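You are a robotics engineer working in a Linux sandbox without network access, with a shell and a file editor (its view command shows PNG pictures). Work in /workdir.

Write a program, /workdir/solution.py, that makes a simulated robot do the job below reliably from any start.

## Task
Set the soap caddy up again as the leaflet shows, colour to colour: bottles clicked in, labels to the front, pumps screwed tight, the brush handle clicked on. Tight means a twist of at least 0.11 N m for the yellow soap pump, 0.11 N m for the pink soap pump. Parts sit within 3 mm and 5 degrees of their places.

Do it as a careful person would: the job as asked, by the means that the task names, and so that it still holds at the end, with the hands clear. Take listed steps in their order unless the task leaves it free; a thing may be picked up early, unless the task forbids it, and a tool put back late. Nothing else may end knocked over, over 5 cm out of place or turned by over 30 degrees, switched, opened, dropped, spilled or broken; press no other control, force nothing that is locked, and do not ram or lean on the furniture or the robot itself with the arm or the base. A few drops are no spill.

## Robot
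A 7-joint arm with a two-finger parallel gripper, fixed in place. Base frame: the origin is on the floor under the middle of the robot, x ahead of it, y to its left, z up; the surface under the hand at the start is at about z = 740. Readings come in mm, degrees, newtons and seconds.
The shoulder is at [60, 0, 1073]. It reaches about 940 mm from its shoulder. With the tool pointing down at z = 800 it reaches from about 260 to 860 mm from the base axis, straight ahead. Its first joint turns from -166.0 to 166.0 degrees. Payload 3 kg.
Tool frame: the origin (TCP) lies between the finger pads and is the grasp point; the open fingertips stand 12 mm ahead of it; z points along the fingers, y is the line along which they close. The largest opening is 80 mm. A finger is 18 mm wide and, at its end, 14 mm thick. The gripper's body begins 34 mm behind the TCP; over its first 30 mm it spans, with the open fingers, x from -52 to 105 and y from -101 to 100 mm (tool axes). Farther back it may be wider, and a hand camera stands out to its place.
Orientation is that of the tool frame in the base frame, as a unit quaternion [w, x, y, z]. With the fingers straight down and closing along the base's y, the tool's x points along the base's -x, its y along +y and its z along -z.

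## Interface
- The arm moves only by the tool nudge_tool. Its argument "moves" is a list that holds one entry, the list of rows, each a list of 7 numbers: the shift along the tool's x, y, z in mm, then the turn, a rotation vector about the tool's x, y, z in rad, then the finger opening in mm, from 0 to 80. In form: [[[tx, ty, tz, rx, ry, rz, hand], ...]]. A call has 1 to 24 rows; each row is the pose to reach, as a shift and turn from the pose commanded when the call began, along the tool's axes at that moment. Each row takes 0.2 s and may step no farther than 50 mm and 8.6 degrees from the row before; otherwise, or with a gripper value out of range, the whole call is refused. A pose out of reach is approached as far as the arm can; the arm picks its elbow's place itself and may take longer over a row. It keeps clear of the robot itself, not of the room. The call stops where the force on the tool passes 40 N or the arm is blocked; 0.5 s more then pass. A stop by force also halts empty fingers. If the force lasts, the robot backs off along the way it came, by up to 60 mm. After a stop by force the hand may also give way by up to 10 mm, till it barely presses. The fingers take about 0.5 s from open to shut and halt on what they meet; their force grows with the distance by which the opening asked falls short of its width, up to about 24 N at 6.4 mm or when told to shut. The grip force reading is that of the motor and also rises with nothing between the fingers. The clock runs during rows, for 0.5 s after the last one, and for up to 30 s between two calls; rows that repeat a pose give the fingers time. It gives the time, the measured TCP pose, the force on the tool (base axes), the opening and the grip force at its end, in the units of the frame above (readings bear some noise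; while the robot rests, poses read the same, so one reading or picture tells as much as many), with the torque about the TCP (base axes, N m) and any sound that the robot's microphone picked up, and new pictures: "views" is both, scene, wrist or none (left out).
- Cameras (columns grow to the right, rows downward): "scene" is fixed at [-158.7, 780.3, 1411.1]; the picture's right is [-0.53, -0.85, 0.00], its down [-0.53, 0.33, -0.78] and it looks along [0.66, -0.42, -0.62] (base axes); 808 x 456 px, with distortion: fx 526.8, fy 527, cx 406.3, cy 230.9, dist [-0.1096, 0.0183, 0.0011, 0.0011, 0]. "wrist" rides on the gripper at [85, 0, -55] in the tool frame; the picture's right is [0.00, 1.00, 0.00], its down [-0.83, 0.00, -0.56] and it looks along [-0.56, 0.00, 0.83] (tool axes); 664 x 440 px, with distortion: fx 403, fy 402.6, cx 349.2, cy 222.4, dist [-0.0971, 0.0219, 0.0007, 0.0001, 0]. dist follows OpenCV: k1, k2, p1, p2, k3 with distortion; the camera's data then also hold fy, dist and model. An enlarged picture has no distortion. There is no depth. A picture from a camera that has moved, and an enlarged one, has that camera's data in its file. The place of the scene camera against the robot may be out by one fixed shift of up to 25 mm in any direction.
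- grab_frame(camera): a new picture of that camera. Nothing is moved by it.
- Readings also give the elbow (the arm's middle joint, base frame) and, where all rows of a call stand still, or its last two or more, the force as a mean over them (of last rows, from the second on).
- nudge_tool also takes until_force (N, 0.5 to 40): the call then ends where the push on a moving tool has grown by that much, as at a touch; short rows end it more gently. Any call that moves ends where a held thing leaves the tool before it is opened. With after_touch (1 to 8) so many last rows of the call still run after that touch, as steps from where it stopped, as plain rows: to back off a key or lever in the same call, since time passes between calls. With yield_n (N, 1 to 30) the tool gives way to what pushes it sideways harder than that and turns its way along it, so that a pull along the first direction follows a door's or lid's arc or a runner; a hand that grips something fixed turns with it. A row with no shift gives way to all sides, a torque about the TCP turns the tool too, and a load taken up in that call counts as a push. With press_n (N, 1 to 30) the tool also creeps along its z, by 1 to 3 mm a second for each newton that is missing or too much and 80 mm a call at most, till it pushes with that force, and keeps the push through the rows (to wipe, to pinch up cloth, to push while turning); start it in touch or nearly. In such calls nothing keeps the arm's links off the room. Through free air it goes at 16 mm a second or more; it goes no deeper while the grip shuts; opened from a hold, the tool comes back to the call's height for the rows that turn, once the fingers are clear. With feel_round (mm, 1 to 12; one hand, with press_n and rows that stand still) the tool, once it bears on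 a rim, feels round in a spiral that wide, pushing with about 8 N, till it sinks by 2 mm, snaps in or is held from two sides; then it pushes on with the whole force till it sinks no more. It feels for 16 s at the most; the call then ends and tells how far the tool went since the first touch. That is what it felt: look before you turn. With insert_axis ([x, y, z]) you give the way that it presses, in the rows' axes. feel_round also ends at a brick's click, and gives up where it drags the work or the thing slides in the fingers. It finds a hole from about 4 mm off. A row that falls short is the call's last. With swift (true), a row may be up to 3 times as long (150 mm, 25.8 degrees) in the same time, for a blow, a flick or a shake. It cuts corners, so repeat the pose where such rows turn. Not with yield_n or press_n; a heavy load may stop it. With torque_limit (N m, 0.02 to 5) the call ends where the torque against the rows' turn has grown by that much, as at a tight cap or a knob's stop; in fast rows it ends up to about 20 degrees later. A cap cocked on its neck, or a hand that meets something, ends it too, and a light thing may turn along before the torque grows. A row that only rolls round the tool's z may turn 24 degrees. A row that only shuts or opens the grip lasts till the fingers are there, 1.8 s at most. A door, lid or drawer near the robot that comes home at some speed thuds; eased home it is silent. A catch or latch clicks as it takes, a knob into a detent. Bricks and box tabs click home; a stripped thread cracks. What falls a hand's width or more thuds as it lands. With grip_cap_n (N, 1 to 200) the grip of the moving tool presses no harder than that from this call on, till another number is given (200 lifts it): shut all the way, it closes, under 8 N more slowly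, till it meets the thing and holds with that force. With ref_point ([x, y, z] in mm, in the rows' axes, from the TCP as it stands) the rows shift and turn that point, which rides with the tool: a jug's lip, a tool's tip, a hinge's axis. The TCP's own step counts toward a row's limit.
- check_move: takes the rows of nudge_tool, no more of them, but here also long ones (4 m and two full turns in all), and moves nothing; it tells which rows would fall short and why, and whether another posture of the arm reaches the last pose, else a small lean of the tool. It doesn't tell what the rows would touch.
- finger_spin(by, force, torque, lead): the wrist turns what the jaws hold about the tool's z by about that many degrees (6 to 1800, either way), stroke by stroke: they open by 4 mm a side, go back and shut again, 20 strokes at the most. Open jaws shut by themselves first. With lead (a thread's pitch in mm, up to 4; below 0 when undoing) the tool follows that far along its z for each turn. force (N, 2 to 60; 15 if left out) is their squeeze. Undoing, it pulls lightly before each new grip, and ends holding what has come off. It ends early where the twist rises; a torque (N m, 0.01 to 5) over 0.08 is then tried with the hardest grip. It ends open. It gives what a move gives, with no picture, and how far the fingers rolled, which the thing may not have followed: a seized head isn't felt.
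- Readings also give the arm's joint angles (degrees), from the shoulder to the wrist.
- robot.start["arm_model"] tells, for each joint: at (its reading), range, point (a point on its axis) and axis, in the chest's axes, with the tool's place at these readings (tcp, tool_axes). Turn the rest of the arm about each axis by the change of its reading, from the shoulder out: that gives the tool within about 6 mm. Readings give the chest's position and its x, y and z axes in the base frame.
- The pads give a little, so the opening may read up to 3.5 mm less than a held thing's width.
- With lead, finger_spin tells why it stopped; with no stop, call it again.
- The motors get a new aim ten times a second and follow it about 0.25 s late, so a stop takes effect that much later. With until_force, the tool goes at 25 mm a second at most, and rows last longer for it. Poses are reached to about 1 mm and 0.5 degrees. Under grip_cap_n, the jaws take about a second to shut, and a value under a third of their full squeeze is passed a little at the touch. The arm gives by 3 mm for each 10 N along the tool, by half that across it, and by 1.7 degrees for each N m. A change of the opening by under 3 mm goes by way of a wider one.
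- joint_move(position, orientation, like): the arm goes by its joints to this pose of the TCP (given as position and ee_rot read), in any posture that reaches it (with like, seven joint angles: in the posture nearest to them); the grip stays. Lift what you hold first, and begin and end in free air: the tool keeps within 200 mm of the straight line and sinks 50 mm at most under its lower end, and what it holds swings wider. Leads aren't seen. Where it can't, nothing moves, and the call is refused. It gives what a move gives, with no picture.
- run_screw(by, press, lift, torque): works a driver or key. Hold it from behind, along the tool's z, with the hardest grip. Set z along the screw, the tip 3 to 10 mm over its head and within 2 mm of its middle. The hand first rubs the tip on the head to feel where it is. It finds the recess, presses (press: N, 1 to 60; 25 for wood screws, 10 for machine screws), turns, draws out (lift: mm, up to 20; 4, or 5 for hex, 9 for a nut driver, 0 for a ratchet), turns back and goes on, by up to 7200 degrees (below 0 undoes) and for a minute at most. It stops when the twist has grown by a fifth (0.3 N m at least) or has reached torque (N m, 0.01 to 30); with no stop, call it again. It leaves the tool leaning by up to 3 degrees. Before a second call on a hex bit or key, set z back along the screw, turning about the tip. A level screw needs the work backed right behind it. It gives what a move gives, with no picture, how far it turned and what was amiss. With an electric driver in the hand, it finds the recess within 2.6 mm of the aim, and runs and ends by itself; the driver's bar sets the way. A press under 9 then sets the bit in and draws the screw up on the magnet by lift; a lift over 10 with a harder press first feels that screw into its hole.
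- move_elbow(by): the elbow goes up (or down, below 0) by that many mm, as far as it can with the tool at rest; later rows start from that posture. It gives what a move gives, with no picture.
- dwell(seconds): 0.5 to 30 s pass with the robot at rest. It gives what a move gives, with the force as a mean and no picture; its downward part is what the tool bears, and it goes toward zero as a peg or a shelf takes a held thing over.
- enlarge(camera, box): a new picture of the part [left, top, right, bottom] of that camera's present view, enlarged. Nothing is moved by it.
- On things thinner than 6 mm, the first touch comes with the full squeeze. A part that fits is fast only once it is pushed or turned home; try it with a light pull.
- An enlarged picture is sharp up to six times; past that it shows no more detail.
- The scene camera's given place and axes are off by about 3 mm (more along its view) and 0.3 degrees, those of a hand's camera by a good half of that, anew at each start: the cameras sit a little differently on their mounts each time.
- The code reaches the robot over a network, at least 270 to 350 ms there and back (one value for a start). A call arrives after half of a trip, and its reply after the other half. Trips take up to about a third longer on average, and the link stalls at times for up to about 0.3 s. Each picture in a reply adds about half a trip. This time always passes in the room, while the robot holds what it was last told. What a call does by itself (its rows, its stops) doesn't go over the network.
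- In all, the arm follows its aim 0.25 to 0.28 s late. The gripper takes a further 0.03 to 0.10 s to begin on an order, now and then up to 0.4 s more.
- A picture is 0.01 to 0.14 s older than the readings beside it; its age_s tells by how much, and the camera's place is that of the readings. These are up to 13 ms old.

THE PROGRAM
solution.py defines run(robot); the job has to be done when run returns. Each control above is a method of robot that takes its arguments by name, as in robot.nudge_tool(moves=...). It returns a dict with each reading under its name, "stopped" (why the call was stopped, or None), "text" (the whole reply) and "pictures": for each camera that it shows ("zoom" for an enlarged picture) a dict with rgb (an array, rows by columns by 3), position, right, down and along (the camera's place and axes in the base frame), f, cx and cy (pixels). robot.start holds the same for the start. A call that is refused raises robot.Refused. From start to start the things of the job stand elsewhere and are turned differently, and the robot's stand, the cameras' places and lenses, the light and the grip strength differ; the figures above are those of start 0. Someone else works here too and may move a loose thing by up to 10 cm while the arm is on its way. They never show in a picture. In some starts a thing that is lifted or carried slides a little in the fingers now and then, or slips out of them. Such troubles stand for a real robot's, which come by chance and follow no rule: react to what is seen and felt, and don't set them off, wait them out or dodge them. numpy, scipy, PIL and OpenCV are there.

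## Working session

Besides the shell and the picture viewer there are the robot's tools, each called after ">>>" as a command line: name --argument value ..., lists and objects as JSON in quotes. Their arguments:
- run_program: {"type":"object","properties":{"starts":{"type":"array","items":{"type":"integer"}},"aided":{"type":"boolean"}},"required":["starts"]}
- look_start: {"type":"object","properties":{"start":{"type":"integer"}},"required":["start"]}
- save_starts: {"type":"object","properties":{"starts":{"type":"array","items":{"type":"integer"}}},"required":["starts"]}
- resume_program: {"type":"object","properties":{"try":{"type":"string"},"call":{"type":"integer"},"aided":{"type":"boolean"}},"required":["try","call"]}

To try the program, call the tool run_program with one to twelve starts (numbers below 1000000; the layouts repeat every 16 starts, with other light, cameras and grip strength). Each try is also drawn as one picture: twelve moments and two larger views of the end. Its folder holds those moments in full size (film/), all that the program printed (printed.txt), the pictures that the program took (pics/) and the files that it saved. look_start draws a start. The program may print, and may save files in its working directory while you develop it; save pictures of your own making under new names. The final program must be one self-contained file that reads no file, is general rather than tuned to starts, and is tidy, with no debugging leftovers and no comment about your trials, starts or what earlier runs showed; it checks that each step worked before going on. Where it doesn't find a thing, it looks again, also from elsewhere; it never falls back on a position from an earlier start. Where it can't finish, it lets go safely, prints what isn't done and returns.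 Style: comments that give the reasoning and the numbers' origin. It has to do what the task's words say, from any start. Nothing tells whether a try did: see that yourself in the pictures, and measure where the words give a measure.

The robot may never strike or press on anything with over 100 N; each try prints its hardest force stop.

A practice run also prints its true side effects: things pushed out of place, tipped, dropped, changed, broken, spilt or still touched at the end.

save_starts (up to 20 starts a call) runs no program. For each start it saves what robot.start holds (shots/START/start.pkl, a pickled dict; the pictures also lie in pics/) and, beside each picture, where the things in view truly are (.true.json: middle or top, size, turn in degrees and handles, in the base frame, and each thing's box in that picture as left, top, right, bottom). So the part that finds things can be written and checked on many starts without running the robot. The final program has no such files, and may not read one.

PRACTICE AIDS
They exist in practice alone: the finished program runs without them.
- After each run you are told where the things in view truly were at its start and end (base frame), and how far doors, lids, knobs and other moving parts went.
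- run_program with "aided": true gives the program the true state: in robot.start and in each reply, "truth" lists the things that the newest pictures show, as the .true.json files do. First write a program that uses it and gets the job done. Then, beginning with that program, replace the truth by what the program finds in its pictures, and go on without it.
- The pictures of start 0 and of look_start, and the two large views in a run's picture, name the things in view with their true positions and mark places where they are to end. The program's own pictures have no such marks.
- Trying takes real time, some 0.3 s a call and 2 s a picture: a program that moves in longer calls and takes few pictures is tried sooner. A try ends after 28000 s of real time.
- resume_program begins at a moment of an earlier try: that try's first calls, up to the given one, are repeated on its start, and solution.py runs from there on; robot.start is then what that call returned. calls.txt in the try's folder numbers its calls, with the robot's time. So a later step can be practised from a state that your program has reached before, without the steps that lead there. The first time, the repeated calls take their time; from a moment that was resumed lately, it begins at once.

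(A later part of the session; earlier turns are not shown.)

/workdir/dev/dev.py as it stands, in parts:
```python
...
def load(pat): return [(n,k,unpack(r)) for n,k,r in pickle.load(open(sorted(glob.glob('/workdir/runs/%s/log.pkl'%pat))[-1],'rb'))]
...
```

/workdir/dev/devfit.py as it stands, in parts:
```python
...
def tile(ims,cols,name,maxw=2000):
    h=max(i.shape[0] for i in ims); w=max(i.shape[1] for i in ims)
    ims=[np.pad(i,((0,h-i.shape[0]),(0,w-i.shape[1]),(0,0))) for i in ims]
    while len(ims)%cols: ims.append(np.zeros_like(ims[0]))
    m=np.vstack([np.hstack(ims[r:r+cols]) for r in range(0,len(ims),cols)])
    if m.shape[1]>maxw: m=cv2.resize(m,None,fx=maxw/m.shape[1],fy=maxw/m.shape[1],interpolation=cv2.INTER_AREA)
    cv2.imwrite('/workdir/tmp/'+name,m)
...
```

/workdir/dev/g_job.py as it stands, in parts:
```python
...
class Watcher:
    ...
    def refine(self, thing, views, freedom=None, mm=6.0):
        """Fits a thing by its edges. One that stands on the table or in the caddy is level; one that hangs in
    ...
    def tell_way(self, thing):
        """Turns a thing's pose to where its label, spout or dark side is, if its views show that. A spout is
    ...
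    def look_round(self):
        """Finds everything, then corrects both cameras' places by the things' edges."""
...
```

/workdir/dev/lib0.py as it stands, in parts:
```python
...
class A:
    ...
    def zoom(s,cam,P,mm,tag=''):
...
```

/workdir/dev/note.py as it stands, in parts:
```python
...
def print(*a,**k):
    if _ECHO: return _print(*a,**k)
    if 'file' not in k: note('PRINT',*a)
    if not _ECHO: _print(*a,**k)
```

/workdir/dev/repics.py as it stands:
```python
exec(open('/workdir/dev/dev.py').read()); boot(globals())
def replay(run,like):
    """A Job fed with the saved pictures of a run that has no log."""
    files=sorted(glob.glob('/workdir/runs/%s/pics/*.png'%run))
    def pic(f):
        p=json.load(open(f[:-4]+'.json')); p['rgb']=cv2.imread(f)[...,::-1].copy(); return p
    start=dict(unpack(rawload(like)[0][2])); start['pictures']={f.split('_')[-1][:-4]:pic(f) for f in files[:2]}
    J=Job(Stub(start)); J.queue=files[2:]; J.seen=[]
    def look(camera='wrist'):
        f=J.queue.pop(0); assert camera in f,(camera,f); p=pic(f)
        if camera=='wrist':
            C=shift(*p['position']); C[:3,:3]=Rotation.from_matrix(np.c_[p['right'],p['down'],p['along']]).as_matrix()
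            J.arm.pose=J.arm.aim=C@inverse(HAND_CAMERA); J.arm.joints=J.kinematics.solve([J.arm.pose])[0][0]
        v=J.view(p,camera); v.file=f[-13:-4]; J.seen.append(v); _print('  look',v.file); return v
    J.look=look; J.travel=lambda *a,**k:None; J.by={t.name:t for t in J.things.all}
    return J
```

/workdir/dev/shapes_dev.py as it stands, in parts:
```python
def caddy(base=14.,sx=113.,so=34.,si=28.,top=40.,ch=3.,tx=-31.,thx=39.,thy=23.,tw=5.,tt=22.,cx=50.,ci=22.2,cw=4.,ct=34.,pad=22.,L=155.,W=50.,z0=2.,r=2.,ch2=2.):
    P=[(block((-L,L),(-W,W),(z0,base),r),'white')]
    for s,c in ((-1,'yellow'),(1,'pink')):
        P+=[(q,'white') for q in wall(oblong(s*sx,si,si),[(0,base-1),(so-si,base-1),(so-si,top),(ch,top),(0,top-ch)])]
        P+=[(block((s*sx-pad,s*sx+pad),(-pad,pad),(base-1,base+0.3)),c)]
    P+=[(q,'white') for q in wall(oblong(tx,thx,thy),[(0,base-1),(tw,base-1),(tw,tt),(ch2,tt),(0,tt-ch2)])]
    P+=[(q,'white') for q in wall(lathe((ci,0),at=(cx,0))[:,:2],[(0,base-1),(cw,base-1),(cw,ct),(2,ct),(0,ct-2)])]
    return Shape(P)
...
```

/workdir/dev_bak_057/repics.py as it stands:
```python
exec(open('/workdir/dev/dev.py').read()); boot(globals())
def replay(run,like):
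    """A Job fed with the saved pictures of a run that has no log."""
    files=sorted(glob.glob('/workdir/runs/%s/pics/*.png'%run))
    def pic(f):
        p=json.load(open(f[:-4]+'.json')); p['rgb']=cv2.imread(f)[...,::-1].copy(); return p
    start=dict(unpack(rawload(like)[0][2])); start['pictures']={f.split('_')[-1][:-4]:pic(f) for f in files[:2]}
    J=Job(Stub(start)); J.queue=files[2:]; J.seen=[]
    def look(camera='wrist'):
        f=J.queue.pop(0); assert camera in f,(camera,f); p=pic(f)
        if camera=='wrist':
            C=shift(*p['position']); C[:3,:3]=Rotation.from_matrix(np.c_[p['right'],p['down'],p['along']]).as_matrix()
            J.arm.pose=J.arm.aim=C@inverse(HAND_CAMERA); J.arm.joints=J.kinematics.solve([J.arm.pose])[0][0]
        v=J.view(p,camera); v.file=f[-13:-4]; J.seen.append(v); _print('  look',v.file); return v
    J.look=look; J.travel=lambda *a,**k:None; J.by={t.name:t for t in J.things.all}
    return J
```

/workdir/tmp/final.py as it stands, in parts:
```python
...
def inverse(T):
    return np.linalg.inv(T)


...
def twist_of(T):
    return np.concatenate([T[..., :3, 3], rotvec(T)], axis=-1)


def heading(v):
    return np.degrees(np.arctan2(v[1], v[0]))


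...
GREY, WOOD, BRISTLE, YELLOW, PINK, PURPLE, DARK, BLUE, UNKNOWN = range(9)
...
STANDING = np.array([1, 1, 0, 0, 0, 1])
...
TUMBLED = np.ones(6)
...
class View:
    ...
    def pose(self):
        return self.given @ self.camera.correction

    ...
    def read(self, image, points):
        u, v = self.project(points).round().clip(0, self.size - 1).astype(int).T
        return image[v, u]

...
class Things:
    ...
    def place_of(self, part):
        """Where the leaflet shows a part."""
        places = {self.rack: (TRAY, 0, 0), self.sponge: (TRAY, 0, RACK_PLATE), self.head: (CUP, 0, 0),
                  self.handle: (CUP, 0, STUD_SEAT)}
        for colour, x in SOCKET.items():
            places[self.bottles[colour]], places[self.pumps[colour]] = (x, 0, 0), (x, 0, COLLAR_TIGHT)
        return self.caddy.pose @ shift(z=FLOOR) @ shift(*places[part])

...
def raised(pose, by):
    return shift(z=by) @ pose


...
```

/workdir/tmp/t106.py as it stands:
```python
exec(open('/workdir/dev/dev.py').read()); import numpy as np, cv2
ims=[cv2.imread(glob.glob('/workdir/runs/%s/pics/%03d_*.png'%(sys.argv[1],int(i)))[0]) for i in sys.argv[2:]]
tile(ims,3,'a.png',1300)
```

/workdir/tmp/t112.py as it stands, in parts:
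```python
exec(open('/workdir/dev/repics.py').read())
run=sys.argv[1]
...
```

>>> run_program --starts '[2045,2048,2049,2050,2051,2052,2053,2054,2055,2056,2057,2058]'

```text
start 2045: the program ran to its end; ended at 1134 s after 584 calls; force stops 0; side effects: none; picture: runs/058_start2045/film.png
truly, at the start (base frame, mm): soap caddy middle [447.0, 355.0, 760.0], turned -139.0 degrees; sponge rack middle [59.0, 546.0, 763.0], turned 66.0 degrees; scouring sponge middle [429.0, 133.0, 768.0], turned -72.0 degrees; brush head middle [119.0, 439.0, 763.0], turned 91.0 degrees; dish soap bottle middle [390.0, 627.0, 796.0], turned -65.0 degrees; yellow soap pump middle [635.0, 320.0, 811.0], turned -72.0 degrees; hand soap bottle middle [438.0, 520.0, 796.0], turned 114.0 degrees; pink soap pump middle [653.0, 267.0, 811.0], turned -72.0 degrees; brush handle middle [680.0, 218.0, 806.0], turned -72.0 degrees
truly, at the end (base frame, mm): soap caddy middle [447.0, 355.0, 760.0], turned -139.0 degrees; sponge rack middle [471.0, 376.0, 777.0], turned 41.0 degrees; scouring sponge middle [470.0, 375.0, 786.0], turned -138.0 degrees; brush head middle [409.0, 322.0, 777.0], turned 43.0 degrees; dish soap bottle middle [532.0, 429.0, 810.0], turned -140.0 degrees; yellow soap pump middle [525.0, 437.0, 841.0], turned -138.0 degrees; hand soap bottle middle [362.0, 280.0, 810.0], turned -139.0 degrees; pink soap pump middle [355.0, 288.0, 841.0], turned -138.0 degrees; brush handle middle [409.0, 322.0, 848.0], turned -51.0 degrees; leaflet middle [761.0, 516.0, 873.0], turned -45.0 degrees; drying stand middle [662.0, 271.0, 781.0], turned -72.0 degrees
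rack in place: the thing slipped out of the fingers
yellow bottle clicked in place: the yellow bottle is not in the fingers
The caddy is set up.

start 2048: the program ran to its end; ended at 1288 s after 612 calls; force stops 0; side effects: none; picture: runs/058_start2048/film.png
truly, at the start (base frame, mm): soap caddy middle [565.0, 379.0, 760.0], turned -144.0 degrees; sponge rack middle [469.0, 534.0, 763.0], turned 162.0 degrees; scouring sponge middle [546.0, 200.0, 768.0], turned -149.0 degrees; brush head middle [332.0, 747.0, 763.0], turned -2.0 degrees; dish soap bottle middle [336.0, 571.0, 796.0], turned 39.0 degrees; yellow soap pump middle [734.0, 341.0, 811.0], turned -70.0 degrees; hand soap bottle middle [405.0, 610.0, 796.0], turned 44.0 degrees; pink soap pump middle [752.0, 289.0, 811.0], turned -70.0 degrees; brush handle middle [781.0, 241.0, 806.0], turned -70.0 degrees
truly, at the end (base frame, mm): soap caddy middle [565.0, 378.0, 760.0], turned -144.0 degrees; sponge rack middle [591.0, 397.0, 777.0], turned -144.0 degrees; scouring sponge middle [592.0, 399.0, 786.0], turned -145.0 degrees; brush head middle [525.0, 350.0, 777.0], turned -37.0 degrees; dish soap bottle middle [657.0, 444.0, 810.0], turned -143.0 degrees; yellow soap pump middle [651.0, 452.0, 841.0], turned -144.0 degrees; hand soap bottle middle [473.0, 313.0, 810.0], turned -143.0 degrees; pink soap pump middle [467.0, 321.0, 841.0], turned -144.0 degrees; brush handle middle [525.0, 350.0, 848.0], turned -45.0 degrees; drying stand middle [762.0, 293.0, 781.0], turned -70.0 degrees
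yellow pump facing the front: the spout is -3 degrees off
The caddy is set up.

start 2049: the program ran to its end; ended at 978 s after 462 calls; force stops 0; side effects: none; picture: runs/058_start2049/film.png
truly, at the start (base frame, mm): soap caddy middle [495.0, 371.0, 760.0], turned -41.0 degrees; sponge rack middle [302.0, 379.0, 763.0], turned -15.0 degrees; scouring sponge middle [596.0, 45.0, 768.0], turned 133.0 degrees; brush head middle [542.0, 479.0, 763.0], turned 162.0 degrees; dish soap bottle middle [182.0, 681.0, 796.0], turned 8.0 degrees; yellow soap pump middle [719.0, 277.0, 811.0], turned 57.0 degrees; hand soap bottle middle [321.0, 516.0, 796.0], turned 12.0 degrees; pink soap pump middle [778.0, 221.0, 811.0], turned -38.0 degrees; brush handle middle [828.0, 195.0, 806.0], turned -38.0 degrees
truly, at the end (base frame, mm): soap caddy middle [494.0, 372.0, 760.0], turned -41.0 degrees; sponge rack middle [472.0, 392.0, 777.0], turned -41.0 degrees; scouring sponge middle [472.0, 392.0, 786.0], turned -41.0 degrees; brush head middle [532.0, 338.0, 777.0], turned 120.0 degrees; dish soap bottle middle [409.0, 446.0, 810.0], turned -43.0 degrees; yellow soap pump middle [402.0, 438.0, 841.0], turned -40.0 degrees; hand soap bottle middle [579.0, 297.0, 810.0], turned -41.0 degrees; pink soap pump middle [573.0, 290.0, 841.0], turned -40.0 degrees; brush handle middle [532.0, 338.0, 848.0], turned -24.0 degrees; leaflet middle [670.0, 569.0, 873.0], turned -48.0 degrees
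The caddy is set up.

start 2050: the program ran to its end; ended at 1321 s after 667 calls; force stops 0; side effects: none; picture: runs/058_start2050/film.png
truly, at the start (base frame, mm): soap caddy middle [494.0, 249.0, 760.0], turned 32.0 degrees; sponge rack middle [299.0, 452.0, 763.0], turned 139.0 degrees; scouring sponge middle [656.0, 50.0, 768.0], turned 59.0 degrees; brush head middle [487.0, 425.0, 763.0], turned 10.0 degrees; dish soap bottle middle [276.0, 627.0, 796.0], turned -70.0 degrees; yellow soap pump middle [713.0, 225.0, 811.0], turned -69.0 degrees; hand soap bottle middle [383.0, 370.0, 796.0], turned -11.0 degrees; pink soap pump middle [733.0, 173.0, 811.0], turned -69.0 degrees; brush handle middle [762.0, 125.0, 806.0], turned -69.0 degrees
truly, at the end (base frame, mm): soap caddy middle [495.0, 249.0, 760.0], turned 32.0 degrees; sponge rack middle [469.0, 233.0, 777.0], turned -148.0 degrees; scouring sponge middle [469.0, 232.0, 786.0], turned 32.0 degrees; brush head middle [537.0, 277.0, 777.0], turned 0.0 degrees; dish soap bottle middle [399.0, 189.0, 810.0], turned 31.0 degrees; yellow soap pump middle [404.0, 180.0, 841.0], turned 28.0 degrees; hand soap bottle middle [590.0, 310.0, 810.0], turned 31.0 degrees; pink soap pump middle [596.0, 301.0, 841.0], turned 33.0 degrees; brush handle middle [537.0, 277.0, 848.0], turned -45.0 degrees; drying stand middle [742.0, 177.0, 781.0], turned -69.0 degrees
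pink pump on its bottle: the thing slipped out of the fingers
pink pump facing the front: the spout is -5 degrees off
The caddy is set up.

start 2051: the program ran to its end; ended at 1848 s after 870 calls; force stops 0; side effects: none; picture: runs/058_start2051/film.png
truly, at the start (base frame, mm): soap caddy middle [414.0, 318.0, 760.0], turned 30.0 degrees; sponge rack middle [292.0, 698.0, 763.0], turned 146.0 degrees; scouring sponge middle [541.0, 111.0, 768.0], turned 138.0 degrees; brush head middle [293.0, 418.0, 763.0], turned -149.0 degrees; dish soap bottle middle [212.0, 619.0, 796.0], turned -135.0 degrees; yellow soap pump middle [661.0, 239.0, 811.0], turned -51.0 degrees; hand soap bottle middle [249.0, 494.0, 796.0], turned -10.0 degrees; pink soap pump middle [695.0, 196.0, 811.0], turned -51.0 degrees; brush handle middle [738.0, 160.0, 806.0], turned -51.0 degrees
truly, at the end (base frame, mm): soap caddy middle [412.0, 317.0, 760.0], turned 31.0 degrees; sponge rack middle [386.0, 302.0, 777.0], turned -150.0 degrees; scouring sponge middle [386.0, 302.0, 786.0], turned 30.0 degrees; brush head middle [456.0, 342.0, 777.0], turned 172.0 degrees; dish soap bottle middle [315.0, 260.0, 810.0], turned 31.0 degrees; yellow soap pump middle [320.0, 251.0, 841.0], turned 30.0 degrees; hand soap bottle middle [510.0, 375.0, 810.0], turned 29.0 degrees; pink soap pump middle [515.0, 366.0, 841.0], turned 29.0 degrees; brush handle middle [456.0, 342.0, 848.0], turned -30.0 degrees; drying stand middle [703.0, 203.0, 781.0], turned -51.0 degrees
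yellow pump facing the front: the spout is -3 degrees off
pink pump facing the front: the spout is 4 degrees off
pink pump tight: the fingers touched the pink pump
The caddy is set up.

start 2052: the program ran to its end; ended at 1784 s after 854 calls; force stops 0; side effects: none; picture: runs/058_start2052/film.png
truly, at the start (base frame, mm): soap caddy middle [452.0, 476.0, 760.0], turned -97.0 degrees; sponge rack middle [192.0, 563.0, 763.0], turned 74.0 degrees; scouring sponge middle [608.0, 196.0, 768.0], turned 24.0 degrees; brush head middle [157.0, 685.0, 763.0], turned -61.0 degrees; dish soap bottle middle [302.0, 837.0, 796.0], turned 83.0 degrees; yellow soap pump middle [620.0, 340.0, 811.0], turned -13.0 degrees; hand soap bottle middle [389.0, 736.0, 796.0], turned -150.0 degrees; pink soap pump middle [673.0, 328.0, 811.0], turned -13.0 degrees; brush handle middle [729.0, 326.0, 806.0], turned -13.0 degrees
truly, at the end (base frame, mm): soap caddy middle [452.0, 474.0, 760.0], turned -96.0 degrees; sponge rack middle [455.0, 504.0, 777.0], turned 84.0 degrees; scouring sponge middle [454.0, 505.0, 786.0], turned -96.0 degrees; brush head middle [446.0, 425.0, 777.0], turned -92.0 degrees; dish soap bottle middle [464.0, 587.0, 810.0], turned -97.0 degrees; yellow soap pump middle [454.0, 588.0, 841.0], turned -99.0 degrees; hand soap bottle middle [439.0, 362.0, 810.0], turned -95.0 degrees; pink soap pump middle [429.0, 363.0, 841.0], turned -97.0 degrees; brush handle middle [446.0, 425.0, 848.0], turned 7.0 degrees
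rack in place: the thing slipped out of the fingers
yellow pump on its bottle: the yellow pump has slid too far in the fingers
yellow pump facing the front: the spout is -3 degrees off
yellow pump facing the front: the spout is -3 degrees off
The caddy is set up.

start 2053: the program ran to its end; ended at 2741 s after 1341 calls; force stops 0; side effects: none; picture: runs/058_start2053/film.png
truly, at the start (base frame, mm): soap caddy middle [379.0, 319.0, 760.0], turned -152.0 degrees; sponge rack middle [133.0, 377.0, 763.0], turned -42.0 degrees; scouring sponge middle [567.0, -29.0, 768.0], turned 3.0 degrees; brush head middle [259.0, 424.0, 763.0], turned -50.0 degrees; dish soap bottle middle [168.0, 455.0, 796.0], turned -84.0 degrees; yellow soap pump middle [539.0, 186.0, 811.0], turned -31.0 degrees; hand soap bottle middle [341.0, 538.0, 796.0], turned -96.0 degrees; pink soap pump middle [586.0, 157.0, 811.0], turned -31.0 degrees; brush handle middle [639.0, 138.0, 806.0], turned -31.0 degrees
truly, at the end (base frame, mm): soap caddy middle [378.0, 319.0, 760.0], turned -153.0 degrees; sponge rack middle [405.0, 333.0, 777.0], turned 28.0 degrees; scouring sponge middle [405.0, 334.0, 786.0], turned -153.0 degrees; brush head middle [334.0, 297.0, 777.0], turned -43.0 degrees; dish soap bottle middle [478.0, 370.0, 811.0], turned -155.0 degrees; yellow soap pump middle [473.0, 379.0, 842.0], turned -153.0 degrees; hand soap bottle middle [246.0, 487.0, 767.0], turned -127.0 degrees; pink soap pump middle [223.0, 517.0, 764.0], turned -127.0 degrees; brush handle middle [639.0, 138.0, 806.0], turned -31.0 degrees; leaflet middle [652.0, 538.0, 873.0], turned -46.0 degrees
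sponge in place: the thing slipped out of the fingers
brush head in place: the brush head has slid too far in the fingers
putting the brush head back: the thing slipped out of the fingers
pink pump facing the front: the spout is -33 degrees off
pink pump facing the front: the spout is -3 degrees off
pink pump tight: the pink pump is not where it was
pink pump found: the pink pump is not to be found
pink pump on its bottle: the pink pump is not where it was
pink pump found: the pink pump is not to be found
pink pump on its bottle: the pink pump is not where it was
pink pump found: the pink pump is not to be found
pink pump found: the pink pump is not to be found
pink pump on its bottle: moved: pink bottle
pink bottle clicked in place: there is no way yet to take the pink bottle to its place
pink bottle clicked in place: there is no way yet to take the pink bottle to its place
pink bottle clicked in place: there is no way yet to take the pink bottle to its place
pink bottle clicked in place: there is no way yet to take the pink bottle to its place
pink bottle clicked in place: there is no way yet to take the pink bottle to its place
pink bottle clicked in place: there is no way yet to take the pink bottle to its place
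pink bottle clicked in place: there is no way yet to take the pink bottle to its place
pink bottle clicked in place: there is no way yet to take the pink bottle to its place
pink bottle clicked in place: there is no way yet to take the pink bottle to its place
Not done: pink bottle clicked in place, pink pump on its bottle, pink pump tight, pink pump facing the front, yellow bottle still clicked in, pink bottle still clicked in, brush handle clicked in place, the result checked

start 2054: the program ran to its end; ended at 1423 s after 715 calls; force stops 0; side effects: none; picture: runs/058_start2054/film.png
truly, at the start (base frame, mm): soap caddy middle [560.0, 293.0, 760.0], turned 60.0 degrees; sponge rack middle [449.0, 567.0, 763.0], turned 118.0 degrees; scouring sponge middle [631.0, 57.0, 768.0], turned 130.0 degrees; brush head middle [404.0, 352.0, 763.0], turned 95.0 degrees; dish soap bottle middle [226.0, 604.0, 796.0], turned -55.0 degrees; yellow soap pump middle [683.0, 103.0, 811.0], turned -34.0 degrees; hand soap bottle middle [327.0, 536.0, 796.0], turned -10.0 degrees; pink soap pump middle [728.0, 73.0, 811.0], turned -34.0 degrees; brush handle middle [779.0, 50.0, 806.0], turned -34.0 degrees
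truly, at the end (base frame, mm): soap caddy middle [560.0, 292.0, 760.0], turned 60.0 degrees; sponge rack middle [544.0, 264.0, 777.0], turned 61.0 degrees; scouring sponge middle [545.0, 263.0, 786.0], turned 61.0 degrees; brush head middle [584.0, 335.0, 777.0], turned 88.0 degrees; dish soap bottle middle [504.0, 194.0, 810.0], turned 62.0 degrees; yellow soap pump middle [513.0, 188.0, 841.0], turned 60.0 degrees; hand soap bottle middle [616.0, 390.0, 810.0], turned 62.0 degrees; pink soap pump middle [625.0, 385.0, 841.0], turned 60.0 degrees; brush handle middle [584.0, 335.0, 848.0], turned -1.0 degrees
brush head in place: the thing slipped out of the fingers
yellow pump facing the front: the spout is -4 degrees off
pink pump on its bottle: the pink pump is not in the fingers
The caddy is set up.

start 2055: the program ran to its end; ended at 1486 s after 726 calls; force stops 0; side effects: none; picture: runs/058_start2055/film.png
truly, at the start (base frame, mm): soap caddy middle [530.0, 301.0, 760.0], turned -26.0 degrees; sponge rack middle [501.0, 105.0, 763.0], turned -28.0 degrees; scouring sponge middle [846.0, 161.0, 768.0], turned -171.0 degrees; brush head middle [364.0, 602.0, 763.0], turned 0.0 degrees; dish soap bottle middle [286.0, 427.0, 796.0], turned -6.0 degrees; yellow soap pump middle [573.0, 134.0, 772.0], turned 84.0 degrees; hand soap bottle middle [401.0, 480.0, 796.0], turned 79.0 degrees; pink soap pump middle [733.0, 20.0, 811.0], turned -26.0 degrees; brush handle middle [787.0, 5.0, 806.0], turned -26.0 degrees
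truly, at the end (base frame, mm): soap caddy middle [530.0, 301.0, 760.0], turned -26.0 degrees; sponge rack middle [502.0, 315.0, 777.0], turned -26.0 degrees; scouring sponge middle [503.0, 314.0, 786.0], turned -26.0 degrees; brush head middle [576.0, 278.0, 777.0], turned -25.0 degrees; dish soap bottle middle [429.0, 351.0, 810.0], turned -27.0 degrees; yellow soap pump middle [425.0, 342.0, 841.0], turned -25.0 degrees; hand soap bottle middle [632.0, 251.0, 810.0], turned -27.0 degrees; pink soap pump middle [627.0, 242.0, 841.0], turned -25.0 degrees; brush handle middle [576.0, 278.0, 848.0], turned 3.0 degrees; leaflet middle [710.0, 525.0, 873.0], turned -43.0 degrees
pink pump facing the front: the spout is -5 degrees off
The caddy is set up.

start 2056: the program ran to its end; ended at 896 s after 467 calls; force stops 0; side effects: none; picture: runs/058_start2056/film.png
truly, at the start (base frame, mm): soap caddy middle [536.0, 285.0, 760.0], turned -42.0 degrees; sponge rack middle [431.0, 622.0, 763.0], turned -3.0 degrees; scouring sponge middle [325.0, 257.0, 768.0], turned -95.0 degrees; brush head middle [590.0, 389.0, 763.0], turned 98.0 degrees; dish soap bottle middle [215.0, 566.0, 796.0], turned 164.0 degrees; yellow soap pump middle [762.0, 212.0, 811.0], turned -71.0 degrees; hand soap bottle middle [272.0, 412.0, 796.0], turned -113.0 degrees; pink soap pump middle [780.0, 160.0, 811.0], turned -71.0 degrees; brush handle middle [808.0, 112.0, 806.0], turned -71.0 degrees; drying stand middle [790.0, 164.0, 781.0], turned -71.0 degrees
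truly, at the end (base frame, mm): soap caddy middle [536.0, 285.0, 760.0], turned -42.0 degrees; sponge rack middle [513.0, 306.0, 777.0], turned -42.0 degrees; scouring sponge middle [514.0, 306.0, 786.0], turned -42.0 degrees; brush head middle [573.0, 251.0, 777.0], turned 69.0 degrees; dish soap bottle middle [453.0, 361.0, 810.0], turned -44.0 degrees; yellow soap pump middle [446.0, 354.0, 841.0], turned -43.0 degrees; hand soap bottle middle [620.0, 209.0, 810.0], turned -42.0 degrees; pink soap pump middle [613.0, 201.0, 841.0], turned -42.0 degrees; brush handle middle [573.0, 251.0, 848.0], turned -60.0 degrees; drying stand middle [790.0, 164.0, 781.0], turned -71.0 degrees; leaflet middle [805.0, 451.0, 873.0], turned -49.0 degrees
rack in place: the rack is not where it was
The caddy is set up.

start 2057: the program ran to its end; ended at 1002 s after 486 calls; force stops 0; side effects: none; picture: runs/058_start2057/film.png
truly, at the start (base frame, mm): soap caddy middle [607.0, 467.0, 760.0], turned -35.0 degrees; sponge rack middle [367.0, 482.0, 763.0], turned 149.0 degrees; scouring sponge middle [541.0, 241.0, 768.0], turned 29.0 degrees; brush head middle [322.0, 582.0, 763.0], turned 85.0 degrees; dish soap bottle middle [368.0, 718.0, 796.0], turned 61.0 degrees; yellow soap pump middle [788.0, 266.0, 811.0], turned -26.0 degrees; hand soap bottle middle [403.0, 629.0, 796.0], turned -111.0 degrees; pink soap pump middle [837.0, 242.0, 811.0], turned -26.0 degrees; brush handle middle [891.0, 227.0, 806.0], turned -26.0 degrees
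truly, at the end (base frame, mm): soap caddy middle [607.0, 467.0, 760.0], turned -35.0 degrees; sponge rack middle [582.0, 485.0, 777.0], turned 145.0 degrees; scouring sponge middle [582.0, 484.0, 786.0], turned -35.0 degrees; brush head middle [648.0, 439.0, 777.0], turned -4.0 degrees; dish soap bottle middle [515.0, 532.0, 810.0], turned -36.0 degrees; yellow soap pump middle [509.0, 523.0, 841.0], turned -33.0 degrees; hand soap bottle middle [700.0, 402.0, 810.0], turned -36.0 degrees; pink soap pump middle [694.0, 394.0, 841.0], turned -36.0 degrees; brush handle middle [648.0, 439.0, 848.0], turned -6.0 degrees; leaflet middle [728.0, 705.0, 873.0], turned -58.0 degrees; drying stand middle [842.0, 251.0, 781.0], turned -26.0 degrees
The caddy is set up.

start 2058: the program ran to its end; ended at 919 s after 457 calls; force stops 0; side effects: none; picture: runs/058_start2058/film.png
truly, at the start (base frame, mm): soap caddy middle [539.0, 383.0, 760.0], turned -160.0 degrees; sponge rack middle [237.0, 569.0, 763.0], turned -121.0 degrees; scouring sponge middle [475.0, 140.0, 768.0], turned -40.0 degrees; brush head middle [279.0, 351.0, 763.0], turned -29.0 degrees; dish soap bottle middle [264.0, 755.0, 796.0], turned -64.0 degrees; yellow soap pump middle [618.0, 202.0, 811.0], turned -72.0 degrees; hand soap bottle middle [378.0, 500.0, 796.0], turned -179.0 degrees; pink soap pump middle [635.0, 150.0, 811.0], turned -72.0 degrees; brush handle middle [662.0, 101.0, 806.0], turned -72.0 degrees; drying stand middle [645.0, 153.0, 781.0], turned -72.0 degrees; leaflet middle [671.0, 656.0, 873.0], turned -44.0 degrees
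truly, at the end (base frame, mm): soap caddy middle [539.0, 383.0, 760.0], turned -160.0 degrees; sponge rack middle [568.0, 393.0, 777.0], turned -160.0 degrees; scouring sponge middle [568.0, 393.0, 786.0], turned -160.0 degrees; brush head middle [492.0, 364.0, 777.0], turned -51.0 degrees; dish soap bottle middle [645.0, 422.0, 810.0], turned -161.0 degrees; yellow soap pump middle [641.0, 432.0, 841.0], turned -159.0 degrees; hand soap bottle middle [433.0, 343.0, 810.0], turned -159.0 degrees; pink soap pump middle [429.0, 353.0, 841.0], turned -159.0 degrees; brush handle middle [492.0, 364.0, 848.0], turned -39.0 degrees; drying stand middle [645.0, 153.0, 781.0], turned -71.0 degrees
The caddy is set up.
```

View /workdir/runs/058_start2053/film.png

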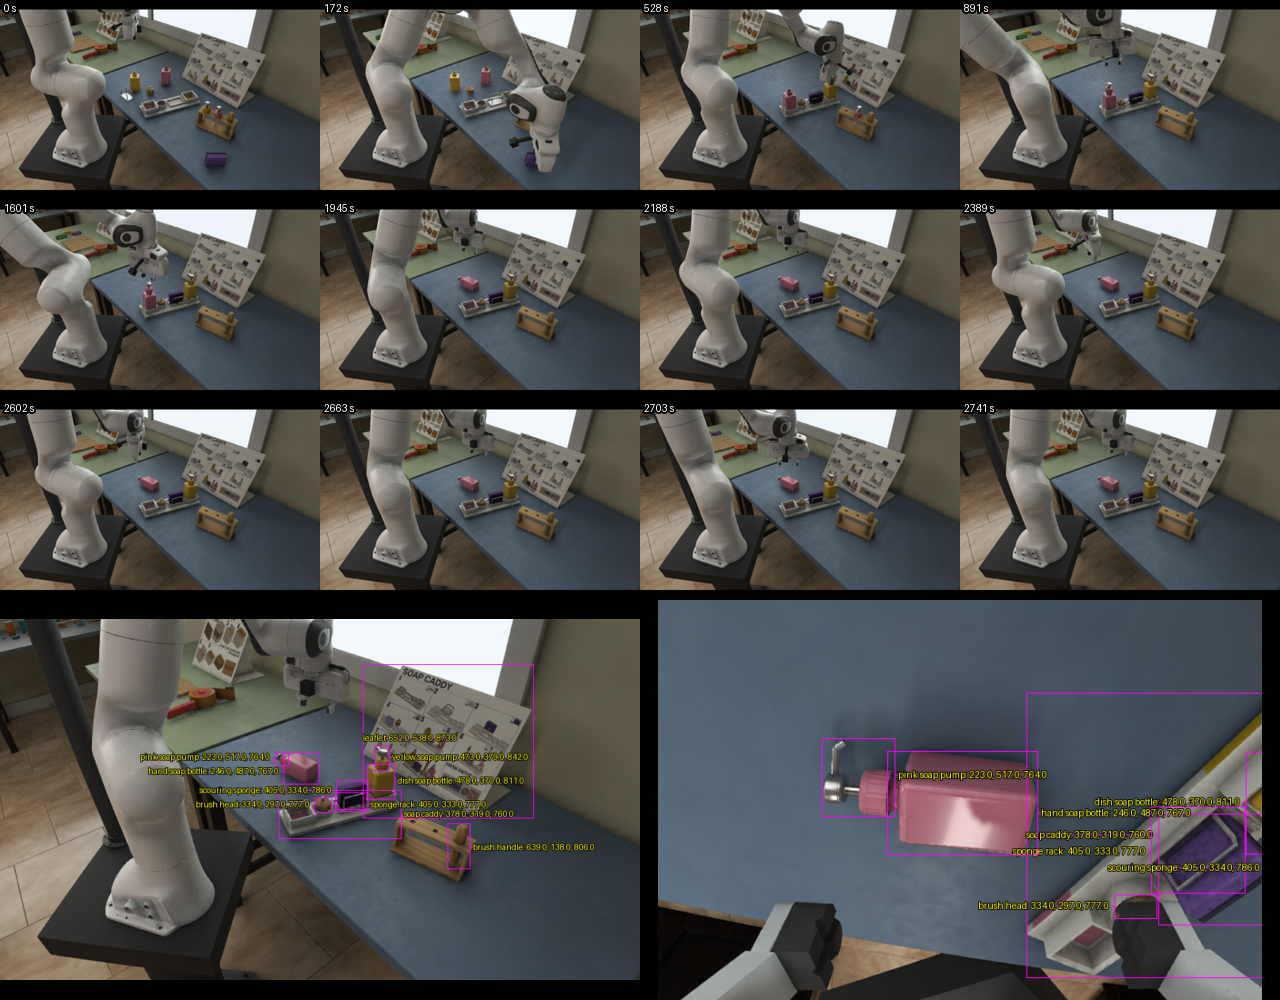

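```bash
cd /workdir; python - <<'E'
import glob,json,numpy as np
d='runs/058_start2053/'
calls=[l.split() for l in open(d+'calls.txt')]
g=[c for c in calls if c[3]=='grab_frame']
fs=sorted(glob.glob(d+'pics/*.png'),key=lambda f:int(f.split('/')[-1].split('_')[0]))[2:]
print(len(g),len(fs))
out=[]
for c,f in zip(g,fs):
    j=json.load(open(f[:-4]+'.json'))
    if 850<float(c[1])<2500 and 'wrist' in f:
        R=np.c_[j['right'],j['down'],j['along']]; 
        z=R@[0,-.56,.83]; x=R@[0,-.83,-.56]; tcp=np.array(j['position'])-85*x+55*z
        near=np.hypot(*(tcp[:2]-[277.5,267.7]))<8
        out.append('%s/%s/%.0fs%s'%(f.split('/')[-1][:-10],c[0],float(c[1]),'*z%.0f'%tcp[2] if near else ''))
print(' '.join(out))
E
```

```text
325 325
471/427/853s*z974 475/431/858s*z963 481/437/873s 486/442/884s 492/447/897s 504/459/928s*z941 515/469/957s*z941 524/478/980s*z941 536/489/1009s*z940 550/503/1040s*z941 556/508/1049s 561/513/1059s 566/518/1073s 570/522/1077s 582/534/1104s*z941 593/544/1130s*z941 603/554/1155s*z940 614/564/1180s*z940 624/574/1206s*z940 628/578/1209s 632/582/1216s 636/586/1225s 639/589/1228s 643/593/1238s*z975 648/598/1244s*z966 654/604/1258s 660/610/1268s 665/615/1280s 672/621/1296s 675/624/1299s 679/628/1308s*z974 683/632/1311s*z965 689/638/1325s 693/642/1329s 697/646/1336s 706/655/1353s*z941 716/664/1376s*z941 725/673/1399s*z941 734/682/1422s*z941 749/696/1460s*z941 755/702/1478s 760/707/1487s 764/711/1494s 769/716/1503s 783/729/1536s*z941 794/740/1566s*z941 804/750/1591s*z941 815/760/1615s*z941 825/770/1637s*z941 830/775/1646s 835/780/1657s 839/784/1663s 842/787/1666s 846/791/1676s*z976 850/795/1681s*z963 856/801/1694s 861/806/1705s 866/811/1718s 870/815/1725s 873/818/1728s 877/822/1737s*z974 881/826/1741s*z965 887/832/1754s 892/837/1764s 897/842/1776s 901/846/1782s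 904/849/1785s 908/853/1795s*z974 912/857/1800s*z964 918/863/1814s 923/868/1825s 928/873/1836s 937/882/1857s*z941 940/885/1860s*z941 944/889/1868s 949/894/1880s 956/901/1899s 960/905/1903s 965/910/1909s 969/914/1914s 973/918/1918s 978/923/1931s 983/928/1941s 991/936/1962s 995/940/1967s 999/944/1972s 1003/948/1976s 1008/953/1982s 1013/958/1994s 1017/962/2004s 1020/965/2008s 1024/969/2014s 1028/973/2026s 1031/976/2053s 1035/980/2056s 1039/984/2063s 1043/988/2072s 1048/993/2084s 1053/998/2089s 1057/1002/2094s 1061/1006/2098s 1065/1010/2103s 1069/1014/2116s 1073/1018/2125s 1080/1025/2144s 1084/1029/2149s 1088/1033/2154s 1092/1037/2158s 1096/1041/2163s 1100/1045/2175s 1104/1049/2184s 1107/1052/2189s 1110/1055/2193s 1114/1059/2205s 1117/1062/2232s 1121/1066/2235s 1125/1070/2242s 1129/1074/2251s 1134/1079/2263s 1139/1084/2269s 1144/1089/2275s 1148/1093/2279s 1152/1097/2284s 1156/1101/2295s 1160/1105/2305s 1167/1112/2324s 1171/1116/2329s 1175/1120/2333s 1179/1124/2338s 1183/1128/2342s 1187/1132/2355s 1191/1136/2364s 1194/1139/2369s 1197/1142/2374s 1201/1146/2386s 1206/1151/2398s 1211/1156/2403s 1216/1161/2410s 1220/1165/2414s 1224/1169/2418s 1228/1173/2431s 1232/1177/2440s 1239/1184/2460s 1243/1188/2464s 1247/1192/2469s 1251/1196/2473s 1255/1200/2478s 1259/1204/2490s 1263/1208/2499s
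```

```bash
cd /workdir; sed -i 's/tile(ims,3,/tile(ims,4 if len(ims)>9 else 3,/' tmp/t106.py; python tmp/t106.py 058_start2053 908 912 918 928 937 939 940 944 949 956 960 965; sed -n '868,902p' runs/058_start2053/calls.txt | tr '\n' ';'
```

```text
868 1824.8 s grab_frame;869 1825.5 s check_move;870 1826.5 s nudge_tool;871 1831.2 s nudge_tool;872 1835.9 s nudge_tool;873 1836.2 s grab_frame;874 1837.2 s check_move;875 1842.6 s nudge_tool;876 1844.1 s nudge_tool;877 1847.6 s nudge_tool;878 1849.3 s nudge_tool;879 1853.8 s nudge_tool;880 1855.1 s nudge_tool;881 1857.1 s nudge_tool;882 1857.4 s grab_frame;883 1859.4 s nudge_tool;884 1859.8 s grab_frame;885 1860.4 s grab_frame;886 1864.4 s move_elbow;887 1864.8 s check_move;888 1867.5 s nudge_tool;889 1867.8 s grab_frame;890 1869.2 s move_elbow;891 1869.6 s check_move;892 1874.9 s nudge_tool;893 1880.2 s nudge_tool;894 1880.5 s grab_frame;895 1883.4 s grab_frame;896 1884.8 s move_elbow;897 1885.3 s check_move;898 1887.7 s nudge_tool;899 1892.9 s nudge_tool;900 1898.2 s nudge_tool;901 1898.6 s grab_frame;902 1899.1 s check_move;
```

View /workdir/tmp/a.png

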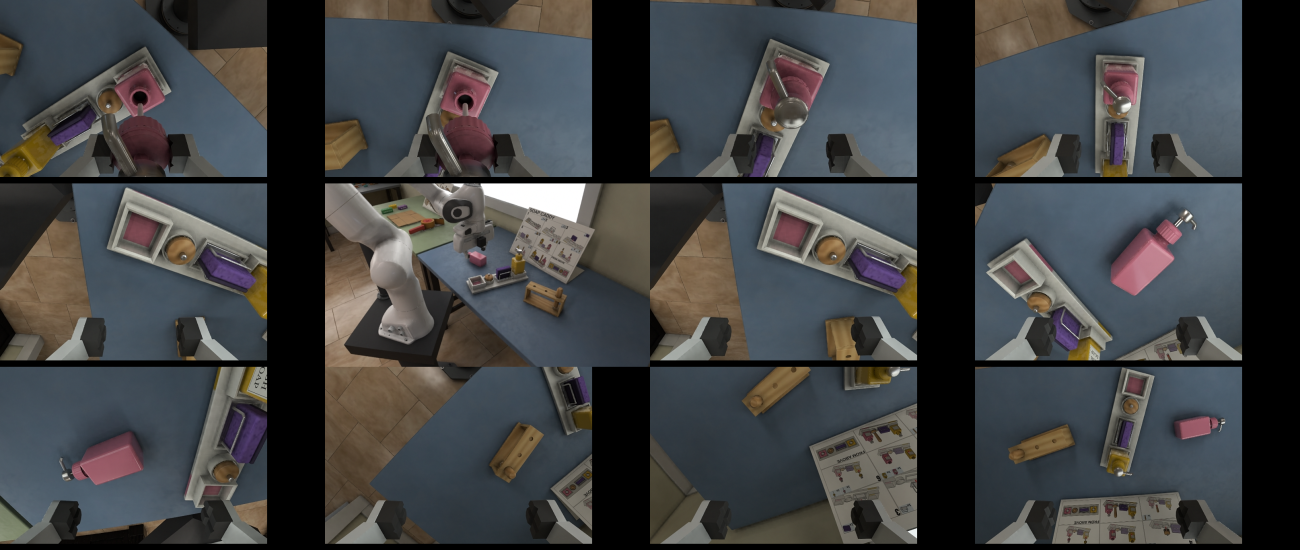

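```bash
cd /workdir; sed -n '/^class Arm/,$p' dev/c_arm.py; cat > tmp/t116.py <<'E'
exec(open('/workdir/dev/repics.py').read().replace("files=sorted(glob.glob('/workdir/runs/%s/pics/*.png'%run))","files=sorted(glob.glob('/workdir/runs/%s/pics/*.png'%run),key=lambda f:int(f.split('/')[-1].split('_')[0]))"))
J=replay('058_start2053','055_start261'); T=J.things; _ECHO=False
J.look_at=lambda *a,**k:J.look(); J.survey=lambda again=False:[J.look() for _ in range(5)]
J.look_round()
for t in T.parts:
    if t is not T.handle: t.pose=T.place_of(t); t.seated=True; t.way_known=True; t.lifted=True
def get(n):
    J.queue=glob.glob('/workdir/runs/058_start2053/pics/%03d_*.png'%n); return J.look()
b,p=T.bottles[PINK],T.pumps[PINK]; J.arm.width=46; ims=[]
for ns in ((486,492),(556,561),(566,570),(628,632),(660,665),(693,697),(755,760),(764,769),(830,835),(861,866),(892,897),(923,928)):
    vs=[get(n) for n in ns]; J.refine(T.caddy,vs,STANDING,mm=4); b.pose=T.place_of(b); p.pose=raised(b.pose,102); p.views=vs; p.way_known=False
    for _ in range(3): J.tell_way(p); J.refine(p,vs,TUMBLED,mm=4); J.refine(b,vs,TUMBLED,mm=2)
    rel=inverse(T.place_of(b))
    _print(ns,'caddy',T.caddy.pose[:2,3].round(1),'%.1f'%heading(T.caddy.pose[:3,0]),'bottle',(twist_of(rel@b.pose)*[1,1,1,57,57,57]).round(1),'pump',(rel@p.pose)[:3,3].round(1),'tilt %.1f yaw %.1f'%(p.tilt,heading((rel@p.pose)[:3,0])))
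    ims.append(zoom(vs[0],p.middle,mm=75,px=260))
tile(ims,6,'a.png',1560)
E
python tmp/t116.py | grep -v look; cat > solution.py <<'E'
def run(robot):
    s=robot.start
    print(s['text'][:900])
    for c in ('scene','wrist'):
        r=robot.grab_frame(camera=c)
        print([(t['name'],t['centre'],t['yaw'],t.get('tilt')) for t in r['truth'] if 'pink' in t['name'] or 'hand soap' in t['name'] or 'caddy' in t['name']])
E
```

```text
class Arm:
    """Sends the moves and keeps the latest reading."""

    def __init__(self, robot):
        self.robot, self.kinematics = robot, Kinematics(robot.start)
        self.asked, self.heard, self.pops = OPEN, [], 0
        self.note(robot.start)
        self.aim = self.pose                   # the pose last commanded, from which the rows count

    def note(self, reply):
        self.reading, self.pose, self.joints = reply, reading_pose(reply), np.array(reply['joint angles'])
        self.width = reply['grip_width']
        self.listen(reply)
        return reply['stopped']

    def listen(self, reply):
        for sounds in re.findall(r'heard: ([^\n;]*)', reply.get('text', '')):
            self.heard += re.findall('snap|pop', sounds)
            self.pops += sounds.count('pop')

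    def nudge(self, twists, **options):
        """Runs rows given in the tool's frame and tells why they were stopped, if they were."""
        rows = [[*map(float, twist), float(self.asked)] for twist in twists]
        stopped = self.note(self.robot.nudge_tool(moves=[rows], **options))
        # Each move misses its aim afresh by about a millimetre, so one reading only corrects the aim in part.
        aim = self.aim @ twisted(twists[-1])
        lost = stopped or 'press_n' in options or max(gap(aim, self.pose)) > 4
        self.aim = self.pose if lost else aim @ twisted(0.3 * twist_of(inverse(aim) @ self.pose))
        if stopped and 'left the tool' in stopped and self.asked == 0:
            raise Trouble('the thing slipped out of the fingers')
        return stopped

    def move(self, goal, step=45.0, turning=0.0, eased=True, **options):
        """Goes straight to a pose, at most step mm a row. A row may turn 8.6 degrees and a call has 24
        rows; easing in and out like a cosine makes the fastest row 1.57 times the mean one."""
        rows = effort(self.aim, goal, step, 7.5, turning) * (1.57 if eased else 1)
        calls = int(np.ceil(rows / 24))
        for end in between(self.aim, goal, np.arange(1, calls + 1) / calls, turning):
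            n = min(24, int(np.ceil(rows / calls)))
            parts = np.arange(1, n + 1) / n
            poses = between(self.aim, end, (1 - np.cos(np.pi * parts)) / 2 if eased else parts)
            stopped = self.nudge(twist_of(inverse(self.aim) @ np.array(poses)), **options)
            if stopped:
                return stopped
        return None

    def reach(self, goal, **options):
        """A move through free air, which has to arrive."""
        stopped = self.move(goal, **options)
        mm, degrees = gap(self.pose, goal)
        if stopped or mm > 12 or degrees > 3:
            raise Trouble('the arm did not arrive: %s' % (stopped or 'short by %.0f mm, %.0f degrees' % (mm, degrees)))

    def settle(self, goal):
        """Goes there once more if the arm has missed a pose by more than usual."""
        if max(gap(self.pose, goal)) > 1.6:
            self.reach(goal, step=10)

    def grip(self, opening, **options):
        self.asked = opening
        self.nudge(np.zeros((1, 6)), **options)

    def creep(self, goal, step=5.0):
        """A slow move among things, which ends at any touch; tells whether there was one."""
        return bool(self.move(goal, step=step, eased=False, until_force=3.5))

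    def press(self, force, rows=16, feel_round=None):
        """Bears straight down. The hand gives way sideways, so that chamfers guide it and the caddy isn't
        shoved, or else feels round for the hole."""
        options = {'feel_round': feel_round} if feel_round else {'yield_n': 1}
        self.nudge(np.zeros((rows, 6)), press_n=force, insert_axis=(-self.pose[2, :3]).tolist(), **options)

    @property
    def snapped(self):
        return self.heard[-1:] == ['snap']

    @property
    def twist(self):
        """The torque against a clockwise turn of the tool while it points down."""
        return self.reading['wrist_torque'][2]

    def lift_elbow(self):
        """Rolling the wrist to and fro lets the elbow drift aside, where it costs reach and hangs low."""
        if 35 < abs(self.joints[2]) < 90:      # farther round, lifting it would wind the shoulder up
            self.note(self.robot.move_elbow(by=300))

    def unwind(self):
        """Rolls the wrist away from its end, where the arm can come to a deadlock."""
        by = np.clip(self.joints[6] - self.kinematics.limits[:, 6].mean(), -90, 90)
        self.move(self.aim @ turn(Z, -by))
        self.lift_elbow()

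    def by_joints(self, goal, like):
        orientation = np.roll(Rotation.from_matrix(goal[:3, :3]).as_quat(), 1)
        try:
            self.note(self.robot.joint_move(position=goal[:3, 3].tolist(), orientation=orientation.tolist(),
                                            like=like.tolist()))
        except self.robot.Refused as refusal:
            raise Trouble('the arm cannot go there: %s' % refusal)
        self.aim = self.pose

    def can_follow(self, path):
        """Asks the robot, whose choice of the elbow's place decides, whether it can go along a path."""
        poses = np.array(path)[np.unique(np.linspace(0, len(path) - 1, 24).astype(int))]
        twists = twist_of(inverse(self.pose) @ poses)
        for before, twist in zip(twists, twists[1:]):      # past half a turn the vector has to go on growing
            beyond = twist[3:] - 2 * np.pi * unit(twist[3:])
            if np.linalg.norm(beyond - before[3:]) < np.linalg.norm(twist[3:] - before[3:]):
                twist[3:] = beyond
        try:
            reply = self.robot.check_move(moves=[[[*map(float, twist), float(self.asked)] for twist in twists]])
        except self.robot.Refused:
            return False
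        self.listen(reply)
        return not reply.get('would fall short')
(486, 492) caddy [377.2 319.1] -152.6 bottle [ 1.9  0.2  0.2 -0.  -1.6  0.5] pump [  0.    0.4 106.7] tilt 0.3 yaw 136.6
(556, 561) caddy [377.2 319.4] -152.6 bottle [-0.2  1.3 -0.1  0.9  0.3 -2.6] pump [-0.2  0.2 99.1] tilt 0.3 yaw -35.7
(566, 570) caddy [377.4 319.4] -152.6 bottle [ 0.7  0.3 -0.2  0.   0.3 -2.1] pump [ 0.7  0.2 98.4] tilt 0.7 yaw 172.8
(628, 632) caddy [377.1 319.3] -152.6 bottle [ 0.8 -1.1  0.4 -1.  -0.2  0.7] pump [  0.9  -0.3 107.1] tilt 0.4 yaw 140.1
(660, 665) caddy [377.3 319.6] -152.6 bottle [ 2.3  0.7 -0.3  0.2 -1.6 -0. ] pump [ -0.1   0.7 106.7] tilt 0.1 yaw -139.3
(693, 697) caddy [377.  319.6] -152.6 bottle [ 0.4 -0.1  0.5 -0.2 -0.2  0.4] pump [  0.2   0.  106. ] tilt 0.2 yaw 172.0
(755, 760) caddy [376.8 319.4] -152.7 bottle [ 0.5 -0.2  0.7 -0.5 -0.1 -1.7] pump [ 0.4  0.6 98.5] tilt 0.3 yaw -4.4
(764, 769) caddy [376.6 319.8] -152.7 bottle [ 2.2 -0.1  0.4 -0.3 -1.6 -1.6] pump [ 0.   0.1 98.8] tilt 0.9 yaw -4.7
(830, 835) caddy [376.8 319.9] -152.7 bottle [-0.5  0.8  0.1  0.7  0.4  0.9] pump [  0.5  -0.1 107.5] tilt 0.2 yaw -155.3
(861, 866) caddy [376.7 319.8] -152.7 bottle [ 0.5  0.1  0.2  0.1 -0.5  0.7] pump [ -0.    0.3 106.5] tilt 0.2 yaw 157.9
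(892, 897) caddy [377. 320.] -152.7 bottle [0.5 1.2 0.4 0.6 0.2 0.6] pump [  0.5   0.8 106.7] tilt 0.1 yaw -167.8
(923, 928) caddy [377.  319.9] -152.7 bottle [0.1 1.4 0.2 0.7 0.4 0.4] pump [  0.6   0.7 106.9] tilt 0.2 yaw 135.6
```

>>> resume_program --try "058_start2053" --call 879 --aided true

```text
start 2053: the program ran to its end; ended at 1855 s after 2 calls; force stops 0; side effects: ss pump2 is still touched; picture: runs/059_start2053/film.png
truly, at the start (base frame, mm): soap caddy middle [379.0, 319.0, 760.0], turned -152.0 degrees; sponge rack middle [133.0, 377.0, 763.0], turned -42.0 degrees; scouring sponge middle [567.0, -29.0, 768.0], turned 3.0 degrees; brush head middle [259.0, 424.0, 763.0], turned -50.0 degrees; dish soap bottle middle [168.0, 455.0, 796.0], turned -84.0 degrees; yellow soap pump middle [539.0, 186.0, 811.0], turned -31.0 degrees; hand soap bottle middle [341.0, 538.0, 796.0], turned -96.0 degrees; pink soap pump middle [586.0, 157.0, 811.0], turned -31.0 degrees; brush handle middle [639.0, 138.0, 806.0], turned -31.0 degrees
truly, at the end (base frame, mm): soap caddy middle [378.0, 319.0, 760.0], turned -153.0 degrees; sponge rack middle [405.0, 333.0, 777.0], turned 28.0 degrees; scouring sponge middle [405.0, 334.0, 786.0], turned -153.0 degrees; brush head middle [333.0, 296.0, 777.0], turned -43.0 degrees; dish soap bottle middle [478.0, 370.0, 811.0], turned -155.0 degrees; yellow soap pump middle [473.0, 379.0, 842.0], turned -153.0 degrees; hand soap bottle middle [276.0, 268.0, 811.0], turned -153.0 degrees; pink soap pump middle [278.0, 278.0, 848.0], turned 165.0 degrees; brush handle middle [639.0, 138.0, 806.0], turned -31.0 degrees; drying stand middle [592.0, 166.0, 781.0], turned -31.0 degrees
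t: 1853.8
position: [276.6, 267.4, 877.3]
ee_rot: [0.0, 0.354, 0.935, -0.001]
force: [0.1, -1.6, 2.9]
wrist_torque: [-0.01, -0.02, -0.02]
grip_width: 33.2
grip_force: 23.3
joint angles: [15.6, -13.5, 40.5, 165.6, 20.0, 26.2, 78.6]
elbow: [32.5, 47.3, 1394.6]
joints allow a turn about the tool's z of: [60.0, -310.0]
chest position: [0.1, 0.2, 1072.9]
chest axes: [[1.0, 0.0, 0.0], [0.0, 1.0, 0.0], [0.0, 0.0, 1.0]]
[('soap caddy', [378.0, 319.0, 760.0], -153.0, 0), ('hand soap bottle', [276.0, 268.0, 811.0], -153.0, 1), ('pink soap pump', [278.0, 278.0, 848.0], 165.0, 1)]
[('soap caddy', [378.0, 319.0, 760.0], -153.0, 0), ('hand soap bottle', [276.0, 268.0, 811.0], -153.0, 1), ('pink soap pump', [278.0, 278.0, 848.0], 165.0, 1)]
```

```bash
cd /workdir; cp solution.py tmp/probe.py; cp tmp/final_058.py solution.py
```

```text
(no output)
```

```bash
cd /workdir; cat > solution.py <<'E'
import numpy as np
def run(robot):
    def show(r):
        print(' | '.join(l for l in r['text'].split('\n') if not l.startswith(('chest','elbow','joints allow')))[:700])
        q=robot.grab_frame(camera='wrist'); q=robot.grab_frame(camera='scene')
        print([(t['name'],t['centre'],t['yaw'],t.get('tilt')) for t in q['truth'] if 'pink' in t['name'] or 'hand soap' in t['name']])
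    a=robot.nudge_tool(moves=[[[0,0,0,0,0,0,46]]])
    print(a['text'][:400].replace('\n',' | '))
    n=5; s=(1-np.cos(np.pi*np.arange(1,n+1)/n))/2
    show(robot.nudge_tool(moves=[[[0,0,float(-64.7*k),0,0,0,46] for k in s]]))
E
```

```text
(no output)
```

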